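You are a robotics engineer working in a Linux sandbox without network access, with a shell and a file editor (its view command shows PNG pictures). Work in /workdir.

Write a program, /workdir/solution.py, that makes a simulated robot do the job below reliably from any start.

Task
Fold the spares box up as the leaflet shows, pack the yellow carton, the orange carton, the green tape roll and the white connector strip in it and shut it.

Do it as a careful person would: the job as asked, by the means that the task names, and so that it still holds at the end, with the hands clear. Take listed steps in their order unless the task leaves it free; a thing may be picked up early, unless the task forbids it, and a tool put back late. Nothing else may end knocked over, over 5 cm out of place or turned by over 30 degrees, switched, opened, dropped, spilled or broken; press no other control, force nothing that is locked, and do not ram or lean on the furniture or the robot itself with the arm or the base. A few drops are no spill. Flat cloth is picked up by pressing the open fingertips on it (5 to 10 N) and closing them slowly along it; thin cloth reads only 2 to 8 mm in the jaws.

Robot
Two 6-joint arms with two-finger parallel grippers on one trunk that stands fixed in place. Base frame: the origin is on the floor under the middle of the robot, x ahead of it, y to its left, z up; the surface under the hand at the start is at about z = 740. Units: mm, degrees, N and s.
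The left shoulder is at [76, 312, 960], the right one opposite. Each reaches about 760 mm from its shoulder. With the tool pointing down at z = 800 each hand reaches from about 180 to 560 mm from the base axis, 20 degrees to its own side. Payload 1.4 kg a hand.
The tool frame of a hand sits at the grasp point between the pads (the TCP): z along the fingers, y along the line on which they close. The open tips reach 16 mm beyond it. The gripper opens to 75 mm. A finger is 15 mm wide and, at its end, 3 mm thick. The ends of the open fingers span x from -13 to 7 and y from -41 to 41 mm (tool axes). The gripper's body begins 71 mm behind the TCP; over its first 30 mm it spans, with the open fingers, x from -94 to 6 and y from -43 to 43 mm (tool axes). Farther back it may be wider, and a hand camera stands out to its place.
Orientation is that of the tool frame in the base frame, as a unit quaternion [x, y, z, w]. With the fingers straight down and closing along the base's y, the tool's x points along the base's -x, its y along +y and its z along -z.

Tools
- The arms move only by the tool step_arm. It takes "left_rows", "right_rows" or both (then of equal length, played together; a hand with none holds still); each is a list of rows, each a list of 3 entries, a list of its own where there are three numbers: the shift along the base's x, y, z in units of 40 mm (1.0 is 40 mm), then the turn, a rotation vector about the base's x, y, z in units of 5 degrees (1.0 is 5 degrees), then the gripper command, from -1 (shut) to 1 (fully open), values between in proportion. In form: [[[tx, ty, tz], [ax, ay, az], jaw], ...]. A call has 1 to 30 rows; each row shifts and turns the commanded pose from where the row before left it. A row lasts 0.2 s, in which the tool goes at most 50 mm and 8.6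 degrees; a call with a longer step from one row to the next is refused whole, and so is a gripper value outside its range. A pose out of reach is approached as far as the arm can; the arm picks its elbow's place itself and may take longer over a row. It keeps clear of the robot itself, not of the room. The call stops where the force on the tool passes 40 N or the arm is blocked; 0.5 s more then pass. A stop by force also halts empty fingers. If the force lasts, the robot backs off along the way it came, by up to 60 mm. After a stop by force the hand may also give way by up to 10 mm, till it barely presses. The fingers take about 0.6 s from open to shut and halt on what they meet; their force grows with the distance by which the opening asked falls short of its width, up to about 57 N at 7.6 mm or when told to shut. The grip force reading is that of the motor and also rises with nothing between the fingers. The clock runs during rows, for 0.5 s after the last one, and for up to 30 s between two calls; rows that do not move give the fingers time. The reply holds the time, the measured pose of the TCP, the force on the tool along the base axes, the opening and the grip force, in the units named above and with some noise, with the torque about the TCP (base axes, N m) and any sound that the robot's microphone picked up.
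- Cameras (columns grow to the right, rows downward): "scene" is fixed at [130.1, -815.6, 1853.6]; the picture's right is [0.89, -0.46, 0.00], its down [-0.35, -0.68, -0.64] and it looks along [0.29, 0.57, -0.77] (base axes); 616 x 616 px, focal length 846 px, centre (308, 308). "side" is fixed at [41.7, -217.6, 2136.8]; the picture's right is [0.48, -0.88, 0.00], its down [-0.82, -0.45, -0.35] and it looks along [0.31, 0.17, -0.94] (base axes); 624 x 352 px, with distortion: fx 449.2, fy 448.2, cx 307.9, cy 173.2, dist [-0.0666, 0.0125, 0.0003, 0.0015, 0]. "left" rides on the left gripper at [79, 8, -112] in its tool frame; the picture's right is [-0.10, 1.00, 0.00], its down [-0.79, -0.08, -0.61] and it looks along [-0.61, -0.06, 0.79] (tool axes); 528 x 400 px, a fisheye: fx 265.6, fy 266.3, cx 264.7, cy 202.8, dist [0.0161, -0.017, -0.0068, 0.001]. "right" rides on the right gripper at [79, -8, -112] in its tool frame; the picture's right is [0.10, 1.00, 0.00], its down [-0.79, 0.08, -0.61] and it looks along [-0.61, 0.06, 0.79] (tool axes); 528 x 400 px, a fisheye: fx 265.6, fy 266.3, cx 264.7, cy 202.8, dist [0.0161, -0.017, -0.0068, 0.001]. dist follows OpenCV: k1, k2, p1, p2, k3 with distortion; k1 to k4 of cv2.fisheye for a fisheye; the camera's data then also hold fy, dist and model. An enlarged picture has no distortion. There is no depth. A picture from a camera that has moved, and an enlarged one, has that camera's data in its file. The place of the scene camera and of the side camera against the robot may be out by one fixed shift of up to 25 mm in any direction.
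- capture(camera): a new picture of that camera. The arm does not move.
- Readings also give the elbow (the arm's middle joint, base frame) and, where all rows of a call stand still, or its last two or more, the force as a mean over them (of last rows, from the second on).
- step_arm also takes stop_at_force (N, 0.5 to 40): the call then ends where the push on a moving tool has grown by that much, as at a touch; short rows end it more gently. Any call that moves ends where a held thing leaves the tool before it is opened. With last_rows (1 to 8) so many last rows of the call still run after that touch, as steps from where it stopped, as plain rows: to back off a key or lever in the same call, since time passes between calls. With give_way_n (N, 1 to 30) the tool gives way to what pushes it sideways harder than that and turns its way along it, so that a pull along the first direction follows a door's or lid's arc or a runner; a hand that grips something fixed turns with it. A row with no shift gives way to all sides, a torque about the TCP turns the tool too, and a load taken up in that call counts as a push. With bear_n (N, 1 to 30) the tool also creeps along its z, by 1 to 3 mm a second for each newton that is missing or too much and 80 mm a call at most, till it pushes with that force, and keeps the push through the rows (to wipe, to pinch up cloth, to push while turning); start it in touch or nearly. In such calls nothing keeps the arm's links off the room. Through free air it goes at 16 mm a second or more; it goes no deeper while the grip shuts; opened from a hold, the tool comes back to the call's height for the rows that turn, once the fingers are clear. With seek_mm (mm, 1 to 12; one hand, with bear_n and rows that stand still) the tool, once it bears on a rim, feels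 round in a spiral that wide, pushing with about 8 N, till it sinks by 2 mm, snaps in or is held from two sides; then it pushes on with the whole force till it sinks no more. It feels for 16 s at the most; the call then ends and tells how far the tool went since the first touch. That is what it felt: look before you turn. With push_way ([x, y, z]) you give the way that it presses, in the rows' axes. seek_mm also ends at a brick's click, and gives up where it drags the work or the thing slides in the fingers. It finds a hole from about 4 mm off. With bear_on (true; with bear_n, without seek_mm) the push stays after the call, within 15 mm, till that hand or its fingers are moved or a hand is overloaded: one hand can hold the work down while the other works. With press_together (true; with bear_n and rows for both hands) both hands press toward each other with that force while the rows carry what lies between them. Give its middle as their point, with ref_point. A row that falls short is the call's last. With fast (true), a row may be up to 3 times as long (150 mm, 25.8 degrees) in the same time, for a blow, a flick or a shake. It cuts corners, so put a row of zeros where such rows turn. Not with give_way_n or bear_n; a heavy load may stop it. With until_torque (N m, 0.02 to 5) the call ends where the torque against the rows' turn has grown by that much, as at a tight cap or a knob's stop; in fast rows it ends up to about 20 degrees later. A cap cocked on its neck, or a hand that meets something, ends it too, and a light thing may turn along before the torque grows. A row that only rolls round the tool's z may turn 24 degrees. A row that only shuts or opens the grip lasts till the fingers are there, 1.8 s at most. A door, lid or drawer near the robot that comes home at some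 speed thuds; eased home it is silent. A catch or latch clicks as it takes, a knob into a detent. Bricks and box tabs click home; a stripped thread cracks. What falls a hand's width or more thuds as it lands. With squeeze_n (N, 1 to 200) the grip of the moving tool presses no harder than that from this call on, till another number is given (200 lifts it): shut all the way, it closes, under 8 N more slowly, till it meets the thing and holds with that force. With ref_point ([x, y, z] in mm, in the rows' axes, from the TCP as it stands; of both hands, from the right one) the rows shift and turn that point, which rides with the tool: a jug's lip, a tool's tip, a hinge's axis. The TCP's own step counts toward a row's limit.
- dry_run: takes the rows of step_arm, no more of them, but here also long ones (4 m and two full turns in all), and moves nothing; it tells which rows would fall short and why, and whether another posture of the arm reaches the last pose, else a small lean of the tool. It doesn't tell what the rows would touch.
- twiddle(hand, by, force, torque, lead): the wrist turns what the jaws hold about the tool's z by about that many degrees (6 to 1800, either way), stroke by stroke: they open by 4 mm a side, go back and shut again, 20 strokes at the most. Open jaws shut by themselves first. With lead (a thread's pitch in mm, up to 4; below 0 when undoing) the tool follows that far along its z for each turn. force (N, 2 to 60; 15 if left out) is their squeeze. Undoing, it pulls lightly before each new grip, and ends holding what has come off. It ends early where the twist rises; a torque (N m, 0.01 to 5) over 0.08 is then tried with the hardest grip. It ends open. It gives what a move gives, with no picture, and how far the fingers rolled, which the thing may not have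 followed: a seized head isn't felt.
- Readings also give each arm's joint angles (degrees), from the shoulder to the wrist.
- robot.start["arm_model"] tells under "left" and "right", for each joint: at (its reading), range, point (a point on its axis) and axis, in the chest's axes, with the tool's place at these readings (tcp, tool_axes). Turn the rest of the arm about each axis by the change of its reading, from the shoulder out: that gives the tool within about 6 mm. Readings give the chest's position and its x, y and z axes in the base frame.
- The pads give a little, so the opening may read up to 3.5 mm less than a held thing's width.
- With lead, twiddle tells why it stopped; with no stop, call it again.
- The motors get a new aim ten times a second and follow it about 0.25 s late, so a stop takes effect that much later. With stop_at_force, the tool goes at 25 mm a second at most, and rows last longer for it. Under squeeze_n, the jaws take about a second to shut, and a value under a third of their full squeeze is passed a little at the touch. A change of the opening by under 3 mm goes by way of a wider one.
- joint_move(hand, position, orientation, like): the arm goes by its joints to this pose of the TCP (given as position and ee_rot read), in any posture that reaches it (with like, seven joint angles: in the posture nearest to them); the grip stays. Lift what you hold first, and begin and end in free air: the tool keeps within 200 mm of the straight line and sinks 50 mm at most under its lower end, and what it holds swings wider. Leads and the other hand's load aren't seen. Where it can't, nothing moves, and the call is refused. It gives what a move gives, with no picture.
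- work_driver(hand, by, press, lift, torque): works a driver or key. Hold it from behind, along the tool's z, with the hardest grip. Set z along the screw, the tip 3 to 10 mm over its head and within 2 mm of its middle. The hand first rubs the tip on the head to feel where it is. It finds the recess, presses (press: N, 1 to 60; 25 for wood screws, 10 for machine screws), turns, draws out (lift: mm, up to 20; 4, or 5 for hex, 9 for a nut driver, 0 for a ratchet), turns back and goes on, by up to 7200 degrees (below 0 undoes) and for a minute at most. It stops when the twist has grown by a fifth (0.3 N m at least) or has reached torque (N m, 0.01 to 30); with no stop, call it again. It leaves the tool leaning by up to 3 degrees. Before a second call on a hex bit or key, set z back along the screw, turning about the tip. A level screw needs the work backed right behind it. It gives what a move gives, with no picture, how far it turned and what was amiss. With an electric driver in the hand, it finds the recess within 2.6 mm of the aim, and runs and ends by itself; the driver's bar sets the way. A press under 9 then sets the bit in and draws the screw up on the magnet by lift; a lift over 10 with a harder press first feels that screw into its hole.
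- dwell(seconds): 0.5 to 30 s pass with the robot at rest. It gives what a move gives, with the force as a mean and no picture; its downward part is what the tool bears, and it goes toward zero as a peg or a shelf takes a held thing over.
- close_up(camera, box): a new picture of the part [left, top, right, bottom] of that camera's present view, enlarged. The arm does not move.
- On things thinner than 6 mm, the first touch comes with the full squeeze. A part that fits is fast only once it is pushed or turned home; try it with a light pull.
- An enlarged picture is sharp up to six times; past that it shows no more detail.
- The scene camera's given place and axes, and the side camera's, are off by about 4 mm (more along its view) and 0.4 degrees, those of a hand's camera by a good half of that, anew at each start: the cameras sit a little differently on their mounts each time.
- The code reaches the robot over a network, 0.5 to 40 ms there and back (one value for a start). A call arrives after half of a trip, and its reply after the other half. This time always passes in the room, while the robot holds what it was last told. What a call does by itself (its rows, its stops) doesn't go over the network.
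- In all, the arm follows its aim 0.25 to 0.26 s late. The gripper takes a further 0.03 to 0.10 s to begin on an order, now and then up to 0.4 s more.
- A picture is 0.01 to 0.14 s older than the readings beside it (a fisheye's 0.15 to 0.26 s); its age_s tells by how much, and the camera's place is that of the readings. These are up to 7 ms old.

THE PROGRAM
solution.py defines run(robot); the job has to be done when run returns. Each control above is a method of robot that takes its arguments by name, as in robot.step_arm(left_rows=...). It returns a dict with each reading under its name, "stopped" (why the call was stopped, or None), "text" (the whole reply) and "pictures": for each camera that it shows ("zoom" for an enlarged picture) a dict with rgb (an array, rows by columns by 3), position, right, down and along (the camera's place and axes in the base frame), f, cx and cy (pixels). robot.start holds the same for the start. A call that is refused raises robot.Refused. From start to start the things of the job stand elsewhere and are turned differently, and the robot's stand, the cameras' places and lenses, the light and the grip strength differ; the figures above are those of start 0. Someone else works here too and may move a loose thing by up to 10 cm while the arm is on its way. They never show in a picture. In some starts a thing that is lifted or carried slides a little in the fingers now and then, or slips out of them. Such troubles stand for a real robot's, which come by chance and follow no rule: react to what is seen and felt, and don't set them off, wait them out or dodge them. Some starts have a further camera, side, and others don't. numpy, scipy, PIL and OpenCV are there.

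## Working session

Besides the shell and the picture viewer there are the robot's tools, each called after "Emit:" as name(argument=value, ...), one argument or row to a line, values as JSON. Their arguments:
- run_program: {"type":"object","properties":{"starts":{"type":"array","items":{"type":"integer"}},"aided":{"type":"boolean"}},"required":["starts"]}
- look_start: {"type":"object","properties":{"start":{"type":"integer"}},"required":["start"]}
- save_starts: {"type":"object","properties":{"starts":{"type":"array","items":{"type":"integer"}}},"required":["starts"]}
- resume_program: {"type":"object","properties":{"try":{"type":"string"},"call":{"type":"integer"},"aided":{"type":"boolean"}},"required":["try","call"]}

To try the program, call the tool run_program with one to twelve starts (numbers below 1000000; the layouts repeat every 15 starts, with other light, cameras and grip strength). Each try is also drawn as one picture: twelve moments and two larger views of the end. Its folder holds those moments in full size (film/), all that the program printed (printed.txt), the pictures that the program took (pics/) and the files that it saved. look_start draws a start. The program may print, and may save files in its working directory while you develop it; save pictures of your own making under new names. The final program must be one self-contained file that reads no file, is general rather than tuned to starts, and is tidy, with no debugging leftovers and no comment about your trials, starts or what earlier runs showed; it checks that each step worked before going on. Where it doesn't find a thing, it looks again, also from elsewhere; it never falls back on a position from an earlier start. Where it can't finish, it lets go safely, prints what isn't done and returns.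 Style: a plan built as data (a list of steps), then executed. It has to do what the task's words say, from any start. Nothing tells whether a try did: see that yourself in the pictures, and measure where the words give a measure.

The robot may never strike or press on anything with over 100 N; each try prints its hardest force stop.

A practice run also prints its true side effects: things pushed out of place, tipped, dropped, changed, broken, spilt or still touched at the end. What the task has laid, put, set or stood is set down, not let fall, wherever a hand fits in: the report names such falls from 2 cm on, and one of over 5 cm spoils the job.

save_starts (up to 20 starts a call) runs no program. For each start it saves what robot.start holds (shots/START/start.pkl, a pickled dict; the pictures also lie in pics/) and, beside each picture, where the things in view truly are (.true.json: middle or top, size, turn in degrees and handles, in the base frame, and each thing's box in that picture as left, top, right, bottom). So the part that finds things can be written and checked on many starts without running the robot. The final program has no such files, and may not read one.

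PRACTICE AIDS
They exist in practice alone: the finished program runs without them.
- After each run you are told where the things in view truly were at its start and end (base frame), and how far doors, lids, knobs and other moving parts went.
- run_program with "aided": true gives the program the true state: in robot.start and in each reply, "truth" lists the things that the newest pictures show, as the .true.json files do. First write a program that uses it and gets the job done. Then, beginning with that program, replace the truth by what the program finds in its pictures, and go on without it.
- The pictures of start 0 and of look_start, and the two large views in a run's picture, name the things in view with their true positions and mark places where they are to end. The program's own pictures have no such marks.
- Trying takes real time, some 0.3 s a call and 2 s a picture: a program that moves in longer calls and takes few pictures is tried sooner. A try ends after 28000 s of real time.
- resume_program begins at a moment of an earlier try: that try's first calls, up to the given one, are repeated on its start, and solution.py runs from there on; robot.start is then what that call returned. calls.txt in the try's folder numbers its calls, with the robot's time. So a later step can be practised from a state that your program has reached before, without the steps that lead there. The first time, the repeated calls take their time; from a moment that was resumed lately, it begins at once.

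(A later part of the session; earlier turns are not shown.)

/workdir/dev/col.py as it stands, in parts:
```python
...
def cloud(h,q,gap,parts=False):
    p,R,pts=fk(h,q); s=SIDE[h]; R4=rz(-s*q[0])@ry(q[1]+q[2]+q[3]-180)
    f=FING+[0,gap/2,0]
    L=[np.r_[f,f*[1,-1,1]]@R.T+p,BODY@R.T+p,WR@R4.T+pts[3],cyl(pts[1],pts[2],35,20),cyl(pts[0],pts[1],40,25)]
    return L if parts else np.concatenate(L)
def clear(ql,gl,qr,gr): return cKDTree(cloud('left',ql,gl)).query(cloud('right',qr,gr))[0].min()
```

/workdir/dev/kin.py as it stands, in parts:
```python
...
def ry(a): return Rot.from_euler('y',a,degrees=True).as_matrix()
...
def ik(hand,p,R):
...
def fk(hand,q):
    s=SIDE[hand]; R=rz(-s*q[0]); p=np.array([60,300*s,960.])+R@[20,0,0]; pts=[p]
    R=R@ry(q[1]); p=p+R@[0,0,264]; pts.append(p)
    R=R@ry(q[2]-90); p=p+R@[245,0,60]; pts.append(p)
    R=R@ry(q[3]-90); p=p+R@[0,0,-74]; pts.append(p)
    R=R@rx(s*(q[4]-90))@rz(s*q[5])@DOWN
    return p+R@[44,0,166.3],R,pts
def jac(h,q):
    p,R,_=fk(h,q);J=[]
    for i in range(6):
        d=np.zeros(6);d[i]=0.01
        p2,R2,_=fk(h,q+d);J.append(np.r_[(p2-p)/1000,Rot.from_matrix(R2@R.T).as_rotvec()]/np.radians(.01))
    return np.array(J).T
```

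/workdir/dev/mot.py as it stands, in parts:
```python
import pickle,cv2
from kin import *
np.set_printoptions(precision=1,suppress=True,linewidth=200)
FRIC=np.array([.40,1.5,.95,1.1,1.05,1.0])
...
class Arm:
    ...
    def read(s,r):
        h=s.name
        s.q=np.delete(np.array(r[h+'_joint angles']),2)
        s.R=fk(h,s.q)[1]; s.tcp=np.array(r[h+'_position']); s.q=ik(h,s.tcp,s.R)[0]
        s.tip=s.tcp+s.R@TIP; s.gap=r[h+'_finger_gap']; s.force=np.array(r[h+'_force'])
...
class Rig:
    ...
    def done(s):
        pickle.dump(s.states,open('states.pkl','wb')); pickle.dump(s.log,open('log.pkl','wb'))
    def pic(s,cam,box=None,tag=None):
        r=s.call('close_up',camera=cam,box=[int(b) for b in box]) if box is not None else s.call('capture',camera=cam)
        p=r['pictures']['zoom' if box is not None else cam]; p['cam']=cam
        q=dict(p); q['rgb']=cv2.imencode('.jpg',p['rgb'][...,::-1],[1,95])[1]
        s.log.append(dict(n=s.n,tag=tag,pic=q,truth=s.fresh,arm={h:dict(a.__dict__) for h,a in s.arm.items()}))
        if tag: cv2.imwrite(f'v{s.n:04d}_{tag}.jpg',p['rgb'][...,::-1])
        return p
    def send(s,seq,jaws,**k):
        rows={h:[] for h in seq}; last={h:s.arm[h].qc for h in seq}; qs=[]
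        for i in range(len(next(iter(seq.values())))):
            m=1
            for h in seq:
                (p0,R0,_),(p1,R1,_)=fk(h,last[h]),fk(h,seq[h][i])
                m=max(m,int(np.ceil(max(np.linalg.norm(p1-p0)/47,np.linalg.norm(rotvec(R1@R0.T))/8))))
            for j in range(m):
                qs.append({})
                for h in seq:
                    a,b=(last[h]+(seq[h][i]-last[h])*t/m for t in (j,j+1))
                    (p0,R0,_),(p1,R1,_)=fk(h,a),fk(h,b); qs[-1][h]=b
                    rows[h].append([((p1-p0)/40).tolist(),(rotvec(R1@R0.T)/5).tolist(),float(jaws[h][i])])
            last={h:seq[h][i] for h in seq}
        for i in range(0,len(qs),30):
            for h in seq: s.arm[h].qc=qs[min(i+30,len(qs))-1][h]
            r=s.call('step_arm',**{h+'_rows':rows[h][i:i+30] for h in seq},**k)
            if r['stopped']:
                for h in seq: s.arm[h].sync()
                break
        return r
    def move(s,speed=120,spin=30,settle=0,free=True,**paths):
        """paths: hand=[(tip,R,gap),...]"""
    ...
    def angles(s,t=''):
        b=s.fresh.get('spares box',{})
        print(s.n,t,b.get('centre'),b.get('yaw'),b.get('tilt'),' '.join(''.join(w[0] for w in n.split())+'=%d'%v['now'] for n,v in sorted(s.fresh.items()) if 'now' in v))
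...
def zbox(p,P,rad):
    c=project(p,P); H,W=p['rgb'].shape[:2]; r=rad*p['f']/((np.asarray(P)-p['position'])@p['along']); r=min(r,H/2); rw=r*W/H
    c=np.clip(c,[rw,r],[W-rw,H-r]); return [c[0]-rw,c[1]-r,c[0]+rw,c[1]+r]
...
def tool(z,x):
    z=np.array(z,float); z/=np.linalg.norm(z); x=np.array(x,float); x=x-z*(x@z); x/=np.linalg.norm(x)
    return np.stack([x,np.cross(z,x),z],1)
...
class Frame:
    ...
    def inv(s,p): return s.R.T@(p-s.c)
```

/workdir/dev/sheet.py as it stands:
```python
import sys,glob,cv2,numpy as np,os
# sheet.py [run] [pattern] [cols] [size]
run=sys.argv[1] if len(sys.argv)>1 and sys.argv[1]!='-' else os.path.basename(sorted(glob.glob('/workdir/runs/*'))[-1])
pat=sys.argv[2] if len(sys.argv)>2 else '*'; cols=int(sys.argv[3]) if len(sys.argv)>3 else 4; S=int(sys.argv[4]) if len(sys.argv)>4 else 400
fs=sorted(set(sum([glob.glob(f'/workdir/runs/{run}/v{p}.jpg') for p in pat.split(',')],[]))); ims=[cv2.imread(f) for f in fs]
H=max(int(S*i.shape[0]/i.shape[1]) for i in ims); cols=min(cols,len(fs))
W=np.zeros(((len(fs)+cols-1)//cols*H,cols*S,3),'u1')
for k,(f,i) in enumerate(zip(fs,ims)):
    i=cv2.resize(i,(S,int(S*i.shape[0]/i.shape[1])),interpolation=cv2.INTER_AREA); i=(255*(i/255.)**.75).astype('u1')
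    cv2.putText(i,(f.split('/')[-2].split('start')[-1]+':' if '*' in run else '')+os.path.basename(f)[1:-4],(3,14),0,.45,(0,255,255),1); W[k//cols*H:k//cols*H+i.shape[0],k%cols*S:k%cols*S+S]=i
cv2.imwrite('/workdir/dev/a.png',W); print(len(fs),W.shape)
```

```bash
cd /workdir; cat > dev/t.py <<'E'
import sys; sys.path.insert(0,'dev')
from mot import *
from col import *
o=pickle.load(open('runs/008_start9/col.pkl','rb'))
print(' '.join(f"{x[0]}:{x[1]}" for x in o if 'every' not in x[3])); print([x[3] for x in o if 'every' not in x[3]][:3])
print('ok',' '.join(f"{x[0]}:{x[1]}" for x in o if 'every' in x[3] and x[0]<30))
st=pickle.load(open('runs/007_start13/states.pkl','rb'))
for n in (1,2,3,4,5,6,13,14,17,18):
    a=pickle.loads(st[n]); D=np.array([[cKDTree(A).query(B)[0].min() for B in cloud('right',a['right'].q,75,1)] for A in cloud('left',a['left'].q,0,1)]); print(n,D.min().round(),np.unravel_index(D.argmin(),D.shape)[0],np.unravel_index(D.argmin(),D.shape)[1])
E
python3 dev/t.py
```

```text
[]
ok 3:11 3:22 3:11 3:11 3:10 3:11 3:22 3:01 3:22 3:01 3:01 3:11 3:11 4:11 4:11 4:22 4:22 4:10 4:12 5:22 5:22 5:10 6:22 6:11 6:12 6:10 6:12 6:11 6:11 6:12 6:11 7:11 7:11 7:11 7:10 7:22 7:01 8:21 8:22 8:11 8:22 8:11 8:11 8:11 8:22 8:22 8:11 8:01 9:11 9:10 9:11 10:11 10:22 11:11 11:10 11:11 11:11 12:11 13:22 13:10 14:11 14:11 14:11 14:11 15:01 16:11 17:11 17:22 18:12 18:01 19:11 19:22 20:11 20:10 20:00 21:11 21:11 21:10 21:11 21:11 21:10 23:01 23:11 23:11 24:11 24:10 24:11 25:11 25:22 26:22 26:11 26:11 26:11 26:12 27:11 27:01 27:11 27:12 28:11 28:11 28:11 28:20 29:11 29:11 29:12
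1 171.0 1 2
2 2.0 2 2
3 5.0 2 2
4 6.0 2 2
5 6.0 2 2
6 6.0 2 2
13 17.0 2 0
14 1.0 2 2
17 3.0 3 2
18 2.0 3 2
```

```bash
cd /workdir; python3 - <<'E'
s=open('dev/mot.py').read()
s=s.replace("from kin import *","from kin import *\nfrom col import *")
s=s.replace("""        for i in range(0,len(qs),30):
""","""        for x in qs[::-2]:
            c=clear(*[v for h,a in s.arm.items() for v in (x[h]-a.extra if h in x else a.q,max(a.gap,37.5*(a.jaw+1)))])
            if c<8: raise ValueError(f'arms meet {c}')
        for i in range(0,len(qs),30):
""")
s=s.replace("""            if r['stopped']:
                for h""","""            if 'out of reach' in r['text']: raise ValueError('short')
            if r['stopped']:
                for h""")
open('dev/mot.py','w').write(s)
s=open('runs/007_start13/solution.py').read()
s=s.replace("""    g.move(left=[(np.array([350,250,930.]),RL,0)],speed=200)""","""    g.move(left=[(np.array([350,250,930.]),RL,0)],right=[(np.array([300,-220,900.]),B.R@tool([0,0,-1],[0,1,0]),40)],speed=200)""")
open('solution.py','w').write(s)
E
```

```text
(no output)
```

Emit:
run_program(
  starts=[13],
  aided=true,
)

```text
start 13: the program ran to its end; ended at 27 s after 28 calls; force stops 0; side effects: sb box is still touched; picture: runs/009_start13/film.png
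truly, at the start (base frame, mm): spares box middle [417.0, -60.0, 741.0], turned -160.0 degrees; yellow carton middle [424.0, 275.0, 749.0], turned 62.0 degrees; spares box inside top [417.0, -62.0, 743.0], turned -160.0 degrees; orange carton middle [338.0, 176.0, 749.0], turned 48.0 degrees; green tape roll middle [539.0, 280.0, 749.0], turned -80.0 degrees; white connector strip middle [645.0, 115.0, 748.0], turned 134.0 degrees; rusty burr middle [355.0, 525.0, 755.0], turned -90.0 degrees; brass thumb nut middle [355.0, 615.0, 747.0], turned -90.0 degrees; ring burr middle [355.0, 690.0, 752.0], turned -90.0 degrees; spares box right side middle [313.0, -98.0, 741.0], turned to 0.0 degrees (shut 90.0, open 0.0); spares box right front ear middle [276.0, 3.0, 741.0], turned to -0.0 degrees (shut 90.0, open 0.0); new burr middle [400.0, 455.0, 755.0], turned -90.0 degrees; coffee grinder middle [495.0, 615.0, 808.0], turned -90.0 degrees; spares box front wall middle [380.0, 39.0, 741.0], turned to -0.0 degrees (shut 90.0, open 0.0); spares box right back ear middle [349.0, -197.0, 741.0], turned to 0.0 degrees (shut 90.0, open 0.0); spares box wall top middle [371.0, 65.0, 741.0], turned to -0.0 degrees (shut 90.0, open 0.0)
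truly, at the end (base frame, mm): spares box middle [417.0, -60.0, 741.0], turned -160.0 degrees; yellow carton middle [424.0, 275.0, 749.0], turned 62.0 degrees; spares box inside top [417.0, -62.0, 743.0], turned -160.0 degrees; orange carton middle [338.0, 176.0, 749.0], turned 48.0 degrees; green tape roll middle [539.0, 280.0, 749.0], turned -80.0 degrees; white connector strip middle [645.0, 115.0, 748.0], turned 134.0 degrees; spares box front wall middle [380.0, 39.0, 741.0], turned to 0.0 degrees (shut 90.0, open 0.0); spares box right side middle [313.0, -98.0, 742.0], turned to 0.0 degrees (shut 90.0, open 0.0); spares box right back ear middle [349.0, -197.0, 742.0], turned to -0.0 degrees (shut 90.0, open 0.0); spares box wall top middle [371.0, 65.0, 742.0], turned to -0.0 degrees (shut 90.0, open 0.0); spares box inner wall middle [362.0, 90.0, 742.0], turned to -0.0 degrees (shut 90.0, open 0.0); spares box left front ear middle [483.0, 79.0, 742.0], turned to 0.0 degrees (shut 90.0, open 0.0); spares box left side middle [521.0, -22.0, 741.0], turned to 0.0 degrees (shut 90.0, open 0.0); spares box right front ear middle [276.0, 3.0, 742.0], turned to 0.0 degrees (shut 90.0, open 0.0); spares box back wall middle [453.0, -160.0, 742.0], turned to 0.0 degrees (shut 90.0, open 0.0); spares box right lid wing middle [394.0, -291.0, 742.0], turned to -0.0 degrees (shut 90.0, open 0.0)
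truly, parts that move: spares box right side turns from 90 (shut) to 0 (open) degrees: 0 at the start, 0 to 0 on the way, 0 at the end; spares box right front ear turns from 90 (shut) to 0 (open) degrees: -0 at the start, -0 to -0 on the way, 0 at the end; spares box front wall turns from 90 (shut) to 0 (open) degrees: -0 at the start, -0 to -0 on the way, 0 at the end; spares box right back ear turns from 90 (shut) to 0 (open) degrees: 0 at the start, 0 to 0 on the way, -0 at the end; spares box wall top turns from 90 (shut) to 0 (open) degrees: -0 at the start, -0 to -0 on the way, -0 at the end; spares box right lid wing turns from 90 (shut) to 0 (open) degrees: 0 at the start, 0 to 0 on the way, -0 at the end; spares box back wall turns from 90 (shut) to 0 (open) degrees: -0 at the start, -0 to -0 on the way, 0 at the end; spares box inner wall turns from 90 (shut) to 0 (open) degrees: 0 at the start, 0 to 0 on the way, -0 at the end
4 a left tip [415.2   3.1 759.3] err [-0.1 -0.1 -0.7] rot [0.  0.  0.2] F [ 2.9 -3.  -1.9] gap 0.0
6 d left tip [416.3   1.9 754.7] err [ 1.1 -1.3  2.7] rot [-0.3 -0.2  0.2] F [ 1.6 -2.2  4.5] gap 0.0
7 d left tip [416.4   2.2 749.4] err [ 1.1 -1.   1.4] rot [-0.4 -0.3  0.2] F [ 0.3 -0.6  4. ] gap 0.0
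8 d left tip [416.6   1.8 748.2] err [ 1.3 -1.5  4.2] rot [-0.5 -0.4  0.3] F [-0.4 -1.   5.4] gap 0.0
9 d left tip [416.5   1.6 747.8] err [ 1.2 -1.6  7.8] rot [-0.6 -0.4  0.3] F [-2.2  1.   7.8] gap 0.0
10 d left tip [416.6   1.8 747.7] err [ 1.3 -1.4 11.7] rot [-0.6 -0.4  0.3] F [-2.6  2.1  8.7] gap 0.0
11 d left tip [416.6   1.7 747.3] err [ 1.3 -1.5 15.3] rot [-0.6 -0.4  0.3] F [-2.5  1.8 10.9] gap 0.0
12 p left tip [415.9   1.8 746.1] err [ 0.6 -1.5 14.1] rot [-0.5 -0.2  0.2] F [-4.1  3.3 15. ] gap 0.0
[-0.4  4.7  1.8 -1.6 -1.   0.7]
13 p left tip [415.2   1.8 745.1] err [-0.1 -1.4 13.1] rot [-0.5 -0.1  0.2] F [-3.6  1.6 19. ] gap 0.0
[-0.4  5.8  2.5 -0.5 -0.9  0.7]
y axis in box [ 1. -0.  0.]
19 a right tip [ 306.2 -148.3  764.1] err [-2.9 -1.2 -2.7] rot [-0.4  0.6 -0.1] F [ 4.3  2.9 -3.5] gap 40.2
21 d right tip [ 303.3 -151.6  752.9] err [-5.8 -4.5 -5.9] rot [-1.   1.  -0.2] F [2.2 0.2 3.9] gap 40.2
22 d right tip [ 304.  -150.7  749.8] err [-5.1 -3.5 -5.1] rot [-0.8  0.8 -0.2] F [1.6 1.  4.7] gap 40.2
23 d right tip [ 304.1 -150.8  746.6] err [-5.  -3.6 -4.3] rot [-0.8  0.8 -0.2] F [ 0.8 -0.4  4.3] gap 40.2
24 d right tip [ 304.4 -150.2  745.7] err [-4.6 -3.1 -1.2] rot [-0.7  0.8 -0.2] F [-1.3 -0.7 11.1] gap 40.2
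25 d right tip [ 305.1 -151.1  745.3] err [-4.  -3.9  2.5] rot [-1.2  0.3 -0.2] F [-3.8 -0.8 16.3] gap 40.2
26 d right tip [ 305.  -151.2  745. ] err [-4.1 -4.1  6.2] rot [-1.5  0.  -0.1] F [-6.2 -0.5 20.9] gap 40.2
28  [417.0, -60.0, 741.0] -160.0 0 bw=0 fw=0 iw=0 lfe=0 ls=0 rbe=0 rfe=0 rlw=0 rs=0 wt=0
```

```bash
cd /workdir; dev/p | head -3; python3 dev/sheet.py
```

```text
runs/009_start13
4 a left tip [415.2   3.1 759.3] err [-0.1 -0.1 -0.7] rot [0.  0.  0.2] F [ 2.9 -3.  -1.9] gap 0.0
6 d left tip [416.3   1.9 754.7] err [ 1.1 -1.3  2.7] rot [-0.3 -0.2  0.2] F [ 1.6 -2.2  4.5] gap 0.0
4 (400, 1600, 3)
```

View /workdir/dev/a.png

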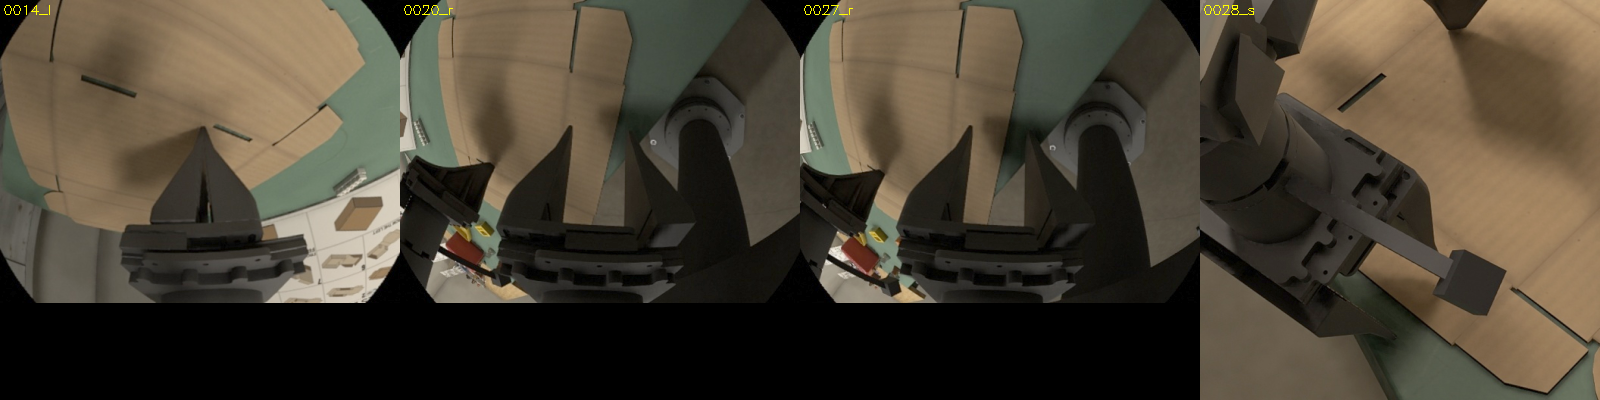

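```bash
cd /workdir; cat > solution.py <<'E'
import sys
sys.path.insert(0,'/workdir/dev')
from mot import *
def run(robot):
  g=Rig(robot,('009_start13',23)); sc=g.pic('scene'); B=Frame(g)
  try:
    t=20; R0=B.R@tool([0,0,-1],[0,1,0]); sy=1; a=g.arm['right']
    def P(u,w,t,gap=40):
        R=B.R@ry(t)@B.R.T@R0
        return (B(u,45,w)-R[:,1]*sy*gap/2,R,gap)
    def sh(x): print('   finger',B.inv(a.tip+a.R[:,1]*sy*a.gap/2),'F',B.R.T@a.force,end=' '); g.angles(x)
    zb=zbox(sc,B(100,20,20),110)
    for u in (140,135,130,126):
        g.move(right=[P(u,0,t)],free=False); sh(u)
    g.pic('right',tag='r')
    for th in (5,10,15,25,35,45):
        g.move(right=[P(86.5+40*np.cos(np.radians(th)),44*np.sin(np.radians(th)),t)],free=False); sh(th)
        if th in (10,25,45): g.pic('right',tag='r')
  finally: g.done()
E
```

```text
(no output)
```

Emit:
resume_program(
  try="009_start13",
  call=23,
  aided=true,
)

```text
start 13: the program ran to its end; ended at 32 s after 15 calls; force stops 0; side effects: sb box is still touched; picture: runs/010_start13/film.png
truly, at the start (base frame, mm): spares box middle [417.0, -60.0, 741.0], turned -160.0 degrees; yellow carton middle [424.0, 275.0, 749.0], turned 62.0 degrees; spares box inside top [417.0, -62.0, 743.0], turned -160.0 degrees; orange carton middle [338.0, 176.0, 749.0], turned 48.0 degrees; green tape roll middle [539.0, 280.0, 749.0], turned -80.0 degrees; white connector strip middle [645.0, 115.0, 748.0], turned 134.0 degrees; rusty burr middle [355.0, 525.0, 755.0], turned -90.0 degrees; brass thumb nut middle [355.0, 615.0, 747.0], turned -90.0 degrees; ring burr middle [355.0, 690.0, 752.0], turned -90.0 degrees; spares box right side middle [313.0, -98.0, 741.0], turned to 0.0 degrees (shut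 90.0, open 0.0); spares box right front ear middle [276.0, 3.0, 741.0], turned to -0.0 degrees (shut 90.0, open 0.0); new burr middle [400.0, 455.0, 755.0], turned -90.0 degrees; coffee grinder middle [495.0, 615.0, 808.0], turned -90.0 degrees; spares box front wall middle [380.0, 39.0, 741.0], turned to -0.0 degrees (shut 90.0, open 0.0); spares box right back ear middle [349.0, -197.0, 741.0], turned to 0.0 degrees (shut 90.0, open 0.0); spares box wall top middle [371.0, 65.0, 741.0], turned to -0.0 degrees (shut 90.0, open 0.0)
truly, at the end (base frame, mm): spares box middle [417.0, -60.0, 741.0], turned -160.0 degrees; yellow carton middle [424.0, 275.0, 749.0], turned 62.0 degrees; spares box inside top [417.0, -62.0, 743.0], turned -160.0 degrees; orange carton middle [338.0, 176.0, 749.0], turned 48.0 degrees; green tape roll middle [539.0, 280.0, 749.0], turned -80.0 degrees; white connector strip middle [645.0, 115.0, 748.0], turned 134.0 degrees; spares box front wall middle [380.0, 39.0, 741.0], turned to 0.0 degrees (shut 90.0, open 0.0); spares box right side middle [313.0, -98.0, 742.0], turned to 0.0 degrees (shut 90.0, open 0.0); spares box wall top middle [371.0, 65.0, 742.0], turned to -0.0 degrees (shut 90.0, open 0.0); spares box right back ear middle [349.0, -197.0, 742.0], turned to -0.0 degrees (shut 90.0, open 0.0); spares box inner wall middle [362.0, 90.0, 742.0], turned to -0.0 degrees (shut 90.0, open 0.0); spares box left front ear middle [484.0, 79.0, 741.0], turned to 0.0 degrees (shut 90.0, open 0.0); spares box left side middle [521.0, -22.0, 741.0], turned to 0.0 degrees (shut 90.0, open 0.0); spares box back wall middle [453.0, -160.0, 742.0], turned to 0.0 degrees (shut 90.0, open 0.0); spares box right front ear middle [276.0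, 3.0, 742.0], turned to 0.0 degrees (shut 90.0, open 0.0); spares box right lid wing middle [394.0, -291.0, 742.0], turned to -0.0 degrees (shut 90.0, open 0.0)
truly, parts that move: spares box right side turns from 90 (shut) to 0 (open) degrees: 0 at the start, 0 to 0 on the way, 0 at the end; spares box right front ear turns from 90 (shut) to 0 (open) degrees: -0 at the start, -0 to -0 on the way, 0 at the end; spares box front wall turns from 90 (shut) to 0 (open) degrees: -0 at the start, -0 to -0 on the way, 0 at the end; spares box right back ear turns from 90 (shut) to 0 (open) degrees: 0 at the start, 0 to 0 on the way, -0 at the end; spares box wall top turns from 90 (shut) to 0 (open) degrees: -0 at the start, -0 to -0 on the way, -0 at the end; spares box right lid wing turns from 90 (shut) to 0 (open) degrees: 0 at the start, 0 to 0 on the way, -0 at the end; spares box back wall turns from 90 (shut) to 0 (open) degrees: -0 at the start, -0 to -0 on the way, 0 at the end; spares box inner wall turns from 90 (shut) to 0 (open) degrees: 0 at the start, 0 to 0 on the way, -0 at the end
   finger [155.1  47.3  -1.6] F [11.6 -0.5 14.3] 25 140 [417.0, -60.0, 741.0] -160.0 0 bw=0 fw=0 iw=0 lfe=0 ls=0 rbe=0 rfe=0 rlw=0 rs=0 wt=0
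   finger [155.   48.   -1.3] F [12.1 -1.2 14.4] 26 135 [417.0, -60.0, 741.0] -160.0 0 bw=0 fw=0 iw=0 lfe=0 ls=0 rbe=0 rfe=0 rlw=0 rs=0 wt=0
   finger [154.9  48.1  -1.4] F [13.3 -1.8 16.5] 27 130 [417.0, -60.0, 741.0] -160.0 0 bw=0 fw=0 iw=0 lfe=0 ls=0 rbe=0 rfe=0 rlw=0 rs=0 wt=0
   finger [154.6  48.   -1.2] F [13.5 -2.  15.7] 28 126 [417.0, -60.0, 741.0] -160.0 0 bw=0 fw=0 iw=0 lfe=0 ls=0 rbe=0 rfe=0 rlw=0 rs=0 wt=0
   finger [154.1  47.7  -0.4] F [ 5.6 -3.2  1.6] 30 5 [417.0, -60.0, 741.0] -160.0 0 bw=0 fw=0 iw=0 lfe=0 ls=0 rbe=0 rfe=0 rlw=0 rs=0 wt=0
   finger [135.4  44.    4. ] F [ 1.7 -0.9 -4.9] 31 10 [417.0, -60.0, 741.0] -160.0 0 bw=0 fw=0 iw=0 lfe=0 ls=0 rbe=0 rfe=0 rlw=0 rs=0 wt=0
   finger [130.1  42.3   7.9] F [ 1.8 -1.6 -5.3] 33 15 [417.0, -60.0, 741.0] -160.0 0 bw=0 fw=0 iw=0 lfe=0 ls=0 rbe=0 rfe=0 rlw=0 rs=0 wt=0
   finger [122.5  40.3  17.2] F [ 1.5 -1.7 -5.1] 34 25 [417.0, -60.0, 741.0] -160.0 0 bw=0 fw=0 iw=0 lfe=0 ls=0 rbe=0 rfe=0 rlw=0 rs=0 wt=0
   finger [120.   41.4  23. ] F [ 1.  -0.8 -4.2] 36 35 [417.0, -60.0, 741.0] -160.0 0 bw=0 fw=0 iw=0 lfe=0 ls=0 rbe=0 rfe=0 rlw=0 rs=0 wt=0
   finger [115.2  41.5  28.8] F [ 1.1 -1.9 -4.6] 37 45 [417.0, -60.0, 741.0] -160.0 0 bw=0 fw=0 iw=0 lfe=0 ls=0 rbe=0 rfe=0 rlw=0 rs=0 wt=0
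```

```bash
cd /workdir; dev/p | head -3; python3 dev/sheet.py
```

```text
runs/010_start13
   finger [155.1  47.3  -1.6] F [11.6 -0.5 14.3] 25 140 [417.0, -60.0, 741.0] -160.0 0 bw=0 fw=0 iw=0 lfe=0 ls=0 rbe=0 rfe=0 rlw=0 rs=0 wt=0
   finger [155.   48.   -1.3] F [12.1 -1.2 14.4] 26 135 [417.0, -60.0, 741.0] -160.0 0 bw=0 fw=0 iw=0 lfe=0 ls=0 rbe=0 rfe=0 rlw=0 rs=0 wt=0
4 (303, 1600, 3)
```

View /workdir/dev/a.png

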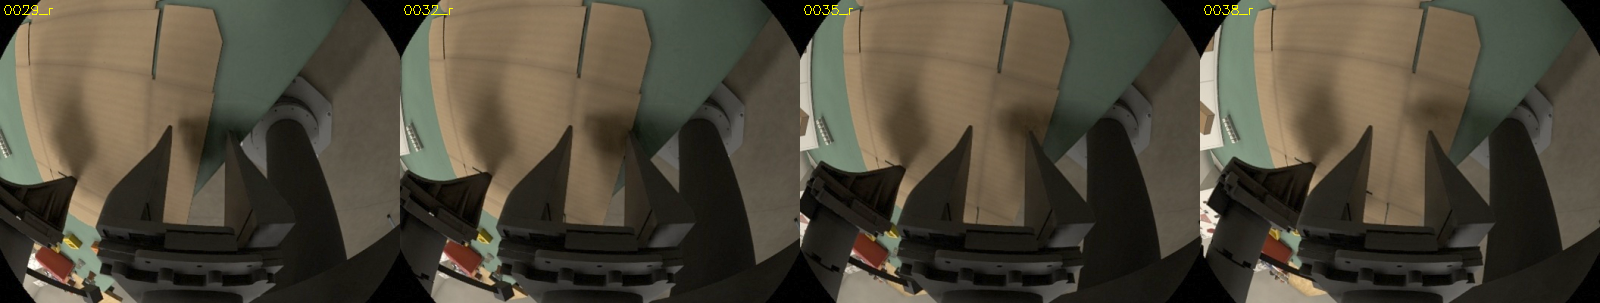

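```bash
cd /workdir; cat >> dev/mot.py <<'E'
def ptjac(h,q,pt):
    J=jac(h,q); r=(pt-fk(h,q)[0])
    return (J[:3]*1000+np.cross(J[3:].T,r).T)*np.pi/180
E
cat > solution.py <<'E'
import sys
sys.path.insert(0,'/workdir/dev')
from mot import *
def run(robot):
  g=Rig(robot,('009_start13',23)); sc=g.pic('scene'); B=Frame(g); h='right'
  try:
    t=12; R0=B.R@tool([0,0,-1],[0,1,0]); sy=1; a=g.arm['right']
    def P(u,w,t,gap=40):
        R=B.R@ry(t)@B.R.T@R0
        return (B(u,45,w)-R[:,1]*sy*gap/2,R,gap)
    fin=lambda: a.tip+a.R[:,1]*sy*a.gap/2
    def sh(x): print('   finger',B.inv(fin()),'F',B.R.T@a.force,'e',a.qc-a.q,g.n,x,g.fresh['right side']['now'],g.fresh['spares box']['centre'])
    g.move(right=[P(139,20,t)],settle=1)
    for w in range(10,-10,-2):
        z=a.tip[2]; g.move(right=[P(139,w,t)],free=False); sh(w)
        if z-a.tip[2]<.7 and w<6: break
    g.pic('right',tag='r')
    q0=a.q.copy(); J=ptjac(h,q0,fin()); d=-B.R[:,0]
    dq=np.zeros(6); dq[3:5]=np.linalg.solve(J[:2,3:5],d[:2]); print(dq*10,J@dq)
    up=ik(h,a.tcp+[0,0,1],a.R)[0]-q0; print(up*10)
    way=np.sign(up); way[3:5]=np.sign(dq[3:5]); way[[0,5]]=0
    fr=way*FRIC*[1,.7,.7,1,1,1]
    for s in (0,5,10,16):
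        g.send({h:[q0+fr+dq*s]},{h:[a.jaw]}); sh(s)
    g.pic('right',tag='r')
    for z in (0,3,6,10,15,20,30):
        g.send({h:[q0+way*FRIC+dq*(16+48-np.sqrt(48**2-z*z))+up*z]},{h:[a.jaw]}); sh(z)
        if z in (10,30): g.pic('right',tag='r')
  finally: g.done()
E
```

```text
(no output)
```

Emit:
resume_program(
  try="009_start13",
  call=23,
  aided=true,
)

```text
start 13: the program ran to its end; ended at 41 s after 27 calls; force stops 0; side effects: sb box is still touched; picture: runs/011_start13/film.png
truly, at the start (base frame, mm): spares box middle [417.0, -60.0, 741.0], turned -160.0 degrees; yellow carton middle [424.0, 275.0, 749.0], turned 62.0 degrees; spares box inside top [417.0, -62.0, 743.0], turned -160.0 degrees; orange carton middle [338.0, 176.0, 749.0], turned 48.0 degrees; green tape roll middle [539.0, 280.0, 749.0], turned -80.0 degrees; white connector strip middle [645.0, 115.0, 748.0], turned 134.0 degrees; rusty burr middle [355.0, 525.0, 755.0], turned -90.0 degrees; brass thumb nut middle [355.0, 615.0, 747.0], turned -90.0 degrees; ring burr middle [355.0, 690.0, 752.0], turned -90.0 degrees; spares box right side middle [313.0, -98.0, 741.0], turned to 0.0 degrees (shut 90.0, open 0.0); spares box right front ear middle [276.0, 3.0, 741.0], turned to -0.0 degrees (shut 90.0, open 0.0); new burr middle [400.0, 455.0, 755.0], turned -90.0 degrees; coffee grinder middle [495.0, 615.0, 808.0], turned -90.0 degrees; spares box front wall middle [380.0, 39.0, 741.0], turned to -0.0 degrees (shut 90.0, open 0.0); spares box right back ear middle [349.0, -197.0, 741.0], turned to 0.0 degrees (shut 90.0, open 0.0); spares box wall top middle [371.0, 65.0, 741.0], turned to -0.0 degrees (shut 90.0, open 0.0)
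truly, at the end (base frame, mm): spares box middle [417.0, -60.0, 741.0], turned -160.0 degrees; yellow carton middle [424.0, 275.0, 749.0], turned 62.0 degrees; spares box inside top [418.0, -62.0, 743.0], turned -160.0 degrees; orange carton middle [338.0, 176.0, 749.0], turned 48.0 degrees; green tape roll middle [539.0, 280.0, 749.0], turned -80.0 degrees; white connector strip middle [645.0, 115.0, 748.0], turned 134.0 degrees; spares box front wall middle [380.0, 39.0, 741.0], turned to 0.0 degrees (shut 90.0, open 0.0); spares box wall top middle [371.0, 65.0, 742.0], turned to -0.0 degrees (shut 90.0, open 0.0); spares box right side middle [313.0, -99.0, 741.0], turned to 0.0 degrees (shut 90.0, open 0.0); spares box right back ear middle [350.0, -197.0, 742.0], turned to -0.0 degrees (shut 90.0, open 0.0); spares box inner wall middle [362.0, 90.0, 742.0], turned to -0.0 degrees (shut 90.0, open 0.0); spares box left front ear middle [484.0, 79.0, 742.0], turned to 0.0 degrees (shut 90.0, open 0.0); spares box left side middle [521.0, -22.0, 741.0], turned to 0.0 degrees (shut 90.0, open 0.0); spares box back wall middle [454.0, -160.0, 742.0], turned to 0.0 degrees (shut 90.0, open 0.0); spares box right front ear middle [276.0, 2.0, 741.0], turned to 0.0 degrees (shut 90.0, open 0.0); spares box right lid wing middle [395.0, -292.0, 742.0], turned to -0.0 degrees (shut 90.0, open 0.0)
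truly, parts that move: spares box right side turns from 90 (shut) to 0 (open) degrees: 0 at the start, 0 to 0 on the way, 0 at the end; spares box right front ear turns from 90 (shut) to 0 (open) degrees: -0 at the start, -0 to -0 on the way, 0 at the end; spares box front wall turns from 90 (shut) to 0 (open) degrees: -0 at the start, -0 to -0 on the way, 0 at the end; spares box right back ear turns from 90 (shut) to 0 (open) degrees: 0 at the start, 0 to 0 on the way, -0 at the end; spares box wall top turns from 90 (shut) to 0 (open) degrees: -0 at the start, -0 to -0 on the way, -0 at the end; spares box inner wall turns from 90 (shut) to 0 (open) degrees: -0 at the start, -0 to -0 on the way, -0 at the end; spares box left front ear turns from 90 (shut) to 0 (open) degrees: 0 at the start, 0 to 0 on the way, 0 at the end; spares box left side turns from 90 (shut) to 0 (open) degrees: 0 at the start, 0 to 0 on the way, 0 at the end
   finger [144.5  49.5   7.5] F [-0.5 -2.7  2.8] e [-0.4  1.4  0.5 -1.7  0.6 -0.8] 30 10 0.0 [417.0, -60.0, 741.0]
   finger [143.5  49.3   4.8] F [-0.  -1.3  4.2] e [-0.4  1.3  0.5 -1.2  0.6 -0.8] 31 8 0.0 [417.0, -60.0, 741.0]
   finger [142.6  49.    3. ] F [-0.6 -2.6  3.3] e [-0.4  1.2  0.6 -1.2  0.6 -0.7] 32 6 0.0 [417.0, -60.0, 741.0]
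   finger [142.6  49.6   0.5] F [ 0.1 -1.5  3.7] e [-0.3  1.2  0.4 -0.9  0.6 -0.6] 33 4 0.0 [417.0, -60.0, 741.0]
   finger [142.6  49.5  -1.1] F [ 0.2 -2.3  6.1] e [-0.3  1.3  0.4 -1.   0.6 -0.5] 34 2 0.0 [417.0, -60.0, 741.0]
   finger [142.6  49.4  -1.2] F [ 1.7 -1.9  7.3] e [-0.3  1.7  0.4 -1.3  0.6 -0.6] 35 0 0.0 [417.0, -60.0, 741.0]
[ 0.   0.   0.  -2.1  1.2  0. ] [0.9 0.3 0.1]
[ 0.  -2.2 -0.4  2.5  0.   0. ]
   finger [141.8  48.9  -0.3] F [-0.  -1.3 -1.2] e [-0.  -1.  -0.4 -1.4  1.  -0. ] 37 0 0.0 [417.0, -60.0, 741.0]
   finger [139.1  48.8   0. ] F [-0.3  0.  -1.4] e [-0.  -1.  -0.4 -1.9  1.3 -0.1] 38 5 0.0 [417.0, -60.0, 741.0]
   finger [138.8  49.3   0.3] F [ 0.6 -0.4 -2. ] e [-0.1 -1.  -0.4 -3.   1.7 -0.2] 39 10 0.0 [417.0, -60.0, 741.0]
   finger [138.6  50.4   0.4] F [ 0.   0.  -0.9] e [-0.  -1.  -0.5 -4.1  2.1 -0.1] 40 16 0.0 [417.0, -60.0, 741.0]
   finger [138.2  51.    0.8] F [ 2.1 -0.8 -2.5] e [ 0.  -1.4 -0.7 -4.1  1.9 -0.1] 42 0 0.0 [417.0, -60.0, 741.0]
   finger [137.8  50.7   1.2] F [-0.1  0.  -5.1] e [-0.1 -2.  -0.8 -3.4  1.8 -0.1] 43 3 0.0 [417.0, -60.0, 741.0]
   finger [128.9  50.1   7.5] F [-0.3  0.5 -2.9] e [-0.  -1.5 -0.9 -1.7  1.1 -0.1] 44 6 -0.0 [417.0, -60.0, 741.0]
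   finger [123.9  49.1  12.7] F [-1.  -1.1 -3.1] e [-0.1 -1.4 -1.1 -0.5  0.8 -0.1] 45 10 -0.0 [417.0, -60.0, 741.0]
   finger [120.4  48.   17.5] F [ 0.3  0.3 -3.8] e [-0.  -1.5 -1.2  0.4  1.  -0.1] 47 15 0.0 [417.0, -60.0, 741.0]
   finger [115.7  46.9  23. ] F [ 0.8  0.  -5.4] e [-0.  -1.5 -1.3  1.3  1.  -0.1] 48 20 0.0 [417.0, -60.0, 741.0]
   finger [109.4  46.7  36.1] F [ 1.   1.  -4.4] e [-0.1 -1.3 -1.4  1.6  0.8 -0.1] 49 30 0.0 [417.0, -60.0, 741.0]
```

```bash
cd /workdir; cat > solution.py <<'E'
import sys
sys.path.insert(0,'/workdir/dev')
from mot import *
def run(robot):
  g=Rig(robot,('009_start13',23)); sc=g.pic('scene'); B=Frame(g); h='right'
  try:
    R0=B.R@tool([0,0,-1],[0,1,0]); a=g.arm['right']
    for t,S,sy,gap in ((4,35,1,60),(-10,35,-1,40),(-25,35,-1,40),(12,35,1,40),(30,35,1,40),(50,25,1,40)):
      B=Frame(g); off=gap/2+(3 if sy<0 else 0)
      def P(u,w):
        R=B.R@ry(t)@B.R.T@R0
        return (B(u,55,w)-R[:,1]*sy*off,R,gap)
      fin=lambda: a.tip+a.R[:,1]*sy*off
      def sh(x): print(f"{x}:{B.inv(fin())[0]:.1f},{B.inv(fin())[2]:.1f}={g.fresh['right side']['now']:.0f}",end=' ')
      g.move(right=[P(139,40),P(139,12)],settle=1)
      for w in range(8,-14,-2):
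        z=a.tip[2]; g.move(right=[P(138,w)],free=False)
        if z-a.tip[2]<.7 and w<4: break
      print('\nT',t,S); sh('t')
      q0=a.q.copy(); J=ptjac(h,q0,fin()); d=-B.R[:,0]
      dq=np.zeros(6); dq[3:5]=np.linalg.solve(J[:2,3:5],d[:2])
      up=ik(h,a.tcp+[0,0,1],a.R)[0]-q0
      way=np.sign(up); way[3:5]=np.sign(dq[3:5]); way[[0,5]]=0
      fr=way*FRIC*[1,.3,.3,1,1,1]
      for s in (8,16,S):
        g.send({h:[q0+fr+dq*s]},{h:[a.jaw]}); sh(s)
      g.pic('right',[264+sy*55-44,140,264+sy*55+44,207],tag='r')
      for z in (0,3,6,10,15):
        g.send({h:[q0+way*FRIC+dq*(S+48-np.sqrt(48**2-z*z))+up*z]},{h:[a.jaw]}); sh('z%d'%z)
      a.goal=(a.tip,a.R)
      if g.fresh['right side']['now']>5: break
  finally: g.done()
E
```

```text
(no output)
```

Emit:
resume_program(
  try="009_start13",
  call=23,
  aided=true,
)

```text
start 13: the program crashed; ended at 34 s after 14 calls; force stops 0; side effects: sb box is still touched; picture: runs/012_start13/film.png
truly, at the start (base frame, mm): spares box middle [417.0, -60.0, 741.0], turned -160.0 degrees; yellow carton middle [424.0, 275.0, 749.0], turned 62.0 degrees; spares box inside top [417.0, -62.0, 743.0], turned -160.0 degrees; orange carton middle [338.0, 176.0, 749.0], turned 48.0 degrees; green tape roll middle [539.0, 280.0, 749.0], turned -80.0 degrees; white connector strip middle [645.0, 115.0, 748.0], turned 134.0 degrees; rusty burr middle [355.0, 525.0, 755.0], turned -90.0 degrees; brass thumb nut middle [355.0, 615.0, 747.0], turned -90.0 degrees; ring burr middle [355.0, 690.0, 752.0], turned -90.0 degrees; spares box right side middle [313.0, -98.0, 741.0], turned to 0.0 degrees (shut 90.0, open 0.0); spares box right front ear middle [276.0, 3.0, 741.0], turned to -0.0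 degrees (shut 90.0, open 0.0); new burr middle [400.0, 455.0, 755.0], turned -90.0 degrees; coffee grinder middle [495.0, 615.0, 808.0], turned -90.0 degrees; spares box front wall middle [380.0, 39.0, 741.0], turned to -0.0 degrees (shut 90.0, open 0.0); spares box right back ear middle [349.0, -197.0, 741.0], turned to 0.0 degrees (shut 90.0, open 0.0); spares box wall top middle [371.0, 65.0, 741.0], turned to -0.0 degrees (shut 90.0, open 0.0)
truly, at the end (base frame, mm): spares box middle [417.0, -60.0, 741.0], turned -160.0 degrees; yellow carton middle [424.0, 275.0, 749.0], turned 62.0 degrees; spares box inside top [417.0, -62.0, 743.0], turned -160.0 degrees; orange carton middle [338.0, 176.0, 749.0], turned 48.0 degrees; green tape roll middle [539.0, 280.0, 749.0], turned -80.0 degrees; white connector strip middle [645.0, 115.0, 748.0], turned 134.0 degrees; spares box front wall middle [380.0, 39.0, 741.0], turned to 0.0 degrees (shut 90.0, open 0.0); spares box right back ear middle [349.0, -197.0, 742.0], turned to 0.1 degrees (shut 90.0, open 0.0); spares box right side middle [313.0, -98.0, 741.0], turned to 0.0 degrees (shut 90.0, open 0.0); spares box wall top middle [371.0, 65.0, 742.0], turned to -0.0 degrees (shut 90.0, open 0.0); spares box inner wall middle [362.0, 90.0, 742.0], turned to -0.0 degrees (shut 90.0, open 0.0); spares box left front ear middle [484.0, 79.0, 741.0], turned to 0.0 degrees (shut 90.0, open 0.0); spares box back wall middle [453.0, -160.0, 742.0], turned to 0.0 degrees (shut 90.0, open 0.0); spares box left side middle [521.0, -22.0, 741.0], turned to 0.0 degrees (shut 90.0, open 0.0); spares box right front ear middle [276.0, 3.0, 741.0], turned to 0.0 degrees (shut 90.0, open 0.0); spares box right lid wing middle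 [395.0, -291.0, 742.0], turned to -0.0 degrees (shut 90.0, open 0.0)
truly, parts that move: spares box right side turns from 90 (shut) to 0 (open) degrees: 0 at the start, 0 to 0 on the way, 0 at the end; spares box right front ear turns from 90 (shut) to 0 (open) degrees: -0 at the start, -0 to -0 on the way, 0 at the end; spares box front wall turns from 90 (shut) to 0 (open) degrees: -0 at the start, -0 to -0 on the way, 0 at the end; spares box right back ear turns from 90 (shut) to 0 (open) degrees: 0 at the start, 0 to 0.1 on the way, 0.1 at the end; spares box wall top turns from 90 (shut) to 0 (open) degrees: -0 at the start, -0 to -0 on the way, -0 at the end; spares box inner wall turns from 90 (shut) to 0 (open) degrees: -0 at the start, -0 to -0 on the way, -0 at the end; spares box left front ear turns from 90 (shut) to 0 (open) degrees: 0 at the start, 0 to 0 on the way, 0 at the end; spares box left side turns from 90 (shut) to 0 (open) degrees: 0 at the start, 0 to 0 on the way, 0 at the end

T 4 35
t:137.9,1.8=-0 8:137.1,2.1=-0 16:136.5,2.2=-0 35:116.0,2.8=0 Traceback (most recent call last):
  File "<frozen runpy>", line 203, in _run_module_as_main
  File "<frozen runpy>", line 88, in _run_code
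  File "solution.py", line 29, in run
    g.send({h:[q0+way*FRIC+dq*(S+48-np.sqrt(48**2-z*z))+up*z]},{h:[a.jaw]}); sh('z%d'%z)
    ~~~~~~^^^^^^^^^^^^^^^^^^^^^^^^^^^^^^^^^^^^^^^^^^^^^^^^^^^^^^^^^^^^^^^^^
  File "/workdir/dev/mot.py", line 63, in send
    if c<8: raise ValueError(f'arms meet {c}')
            ^^^^^^^^^^^^^^^^^^^^^^^^^^^^^^^^^^
ValueError: arms meet 4.299657026269189
```

```bash
cd /workdir; python3 dev/sheet.py - '*' 3
```

```text
1 (400, 400, 3)
```

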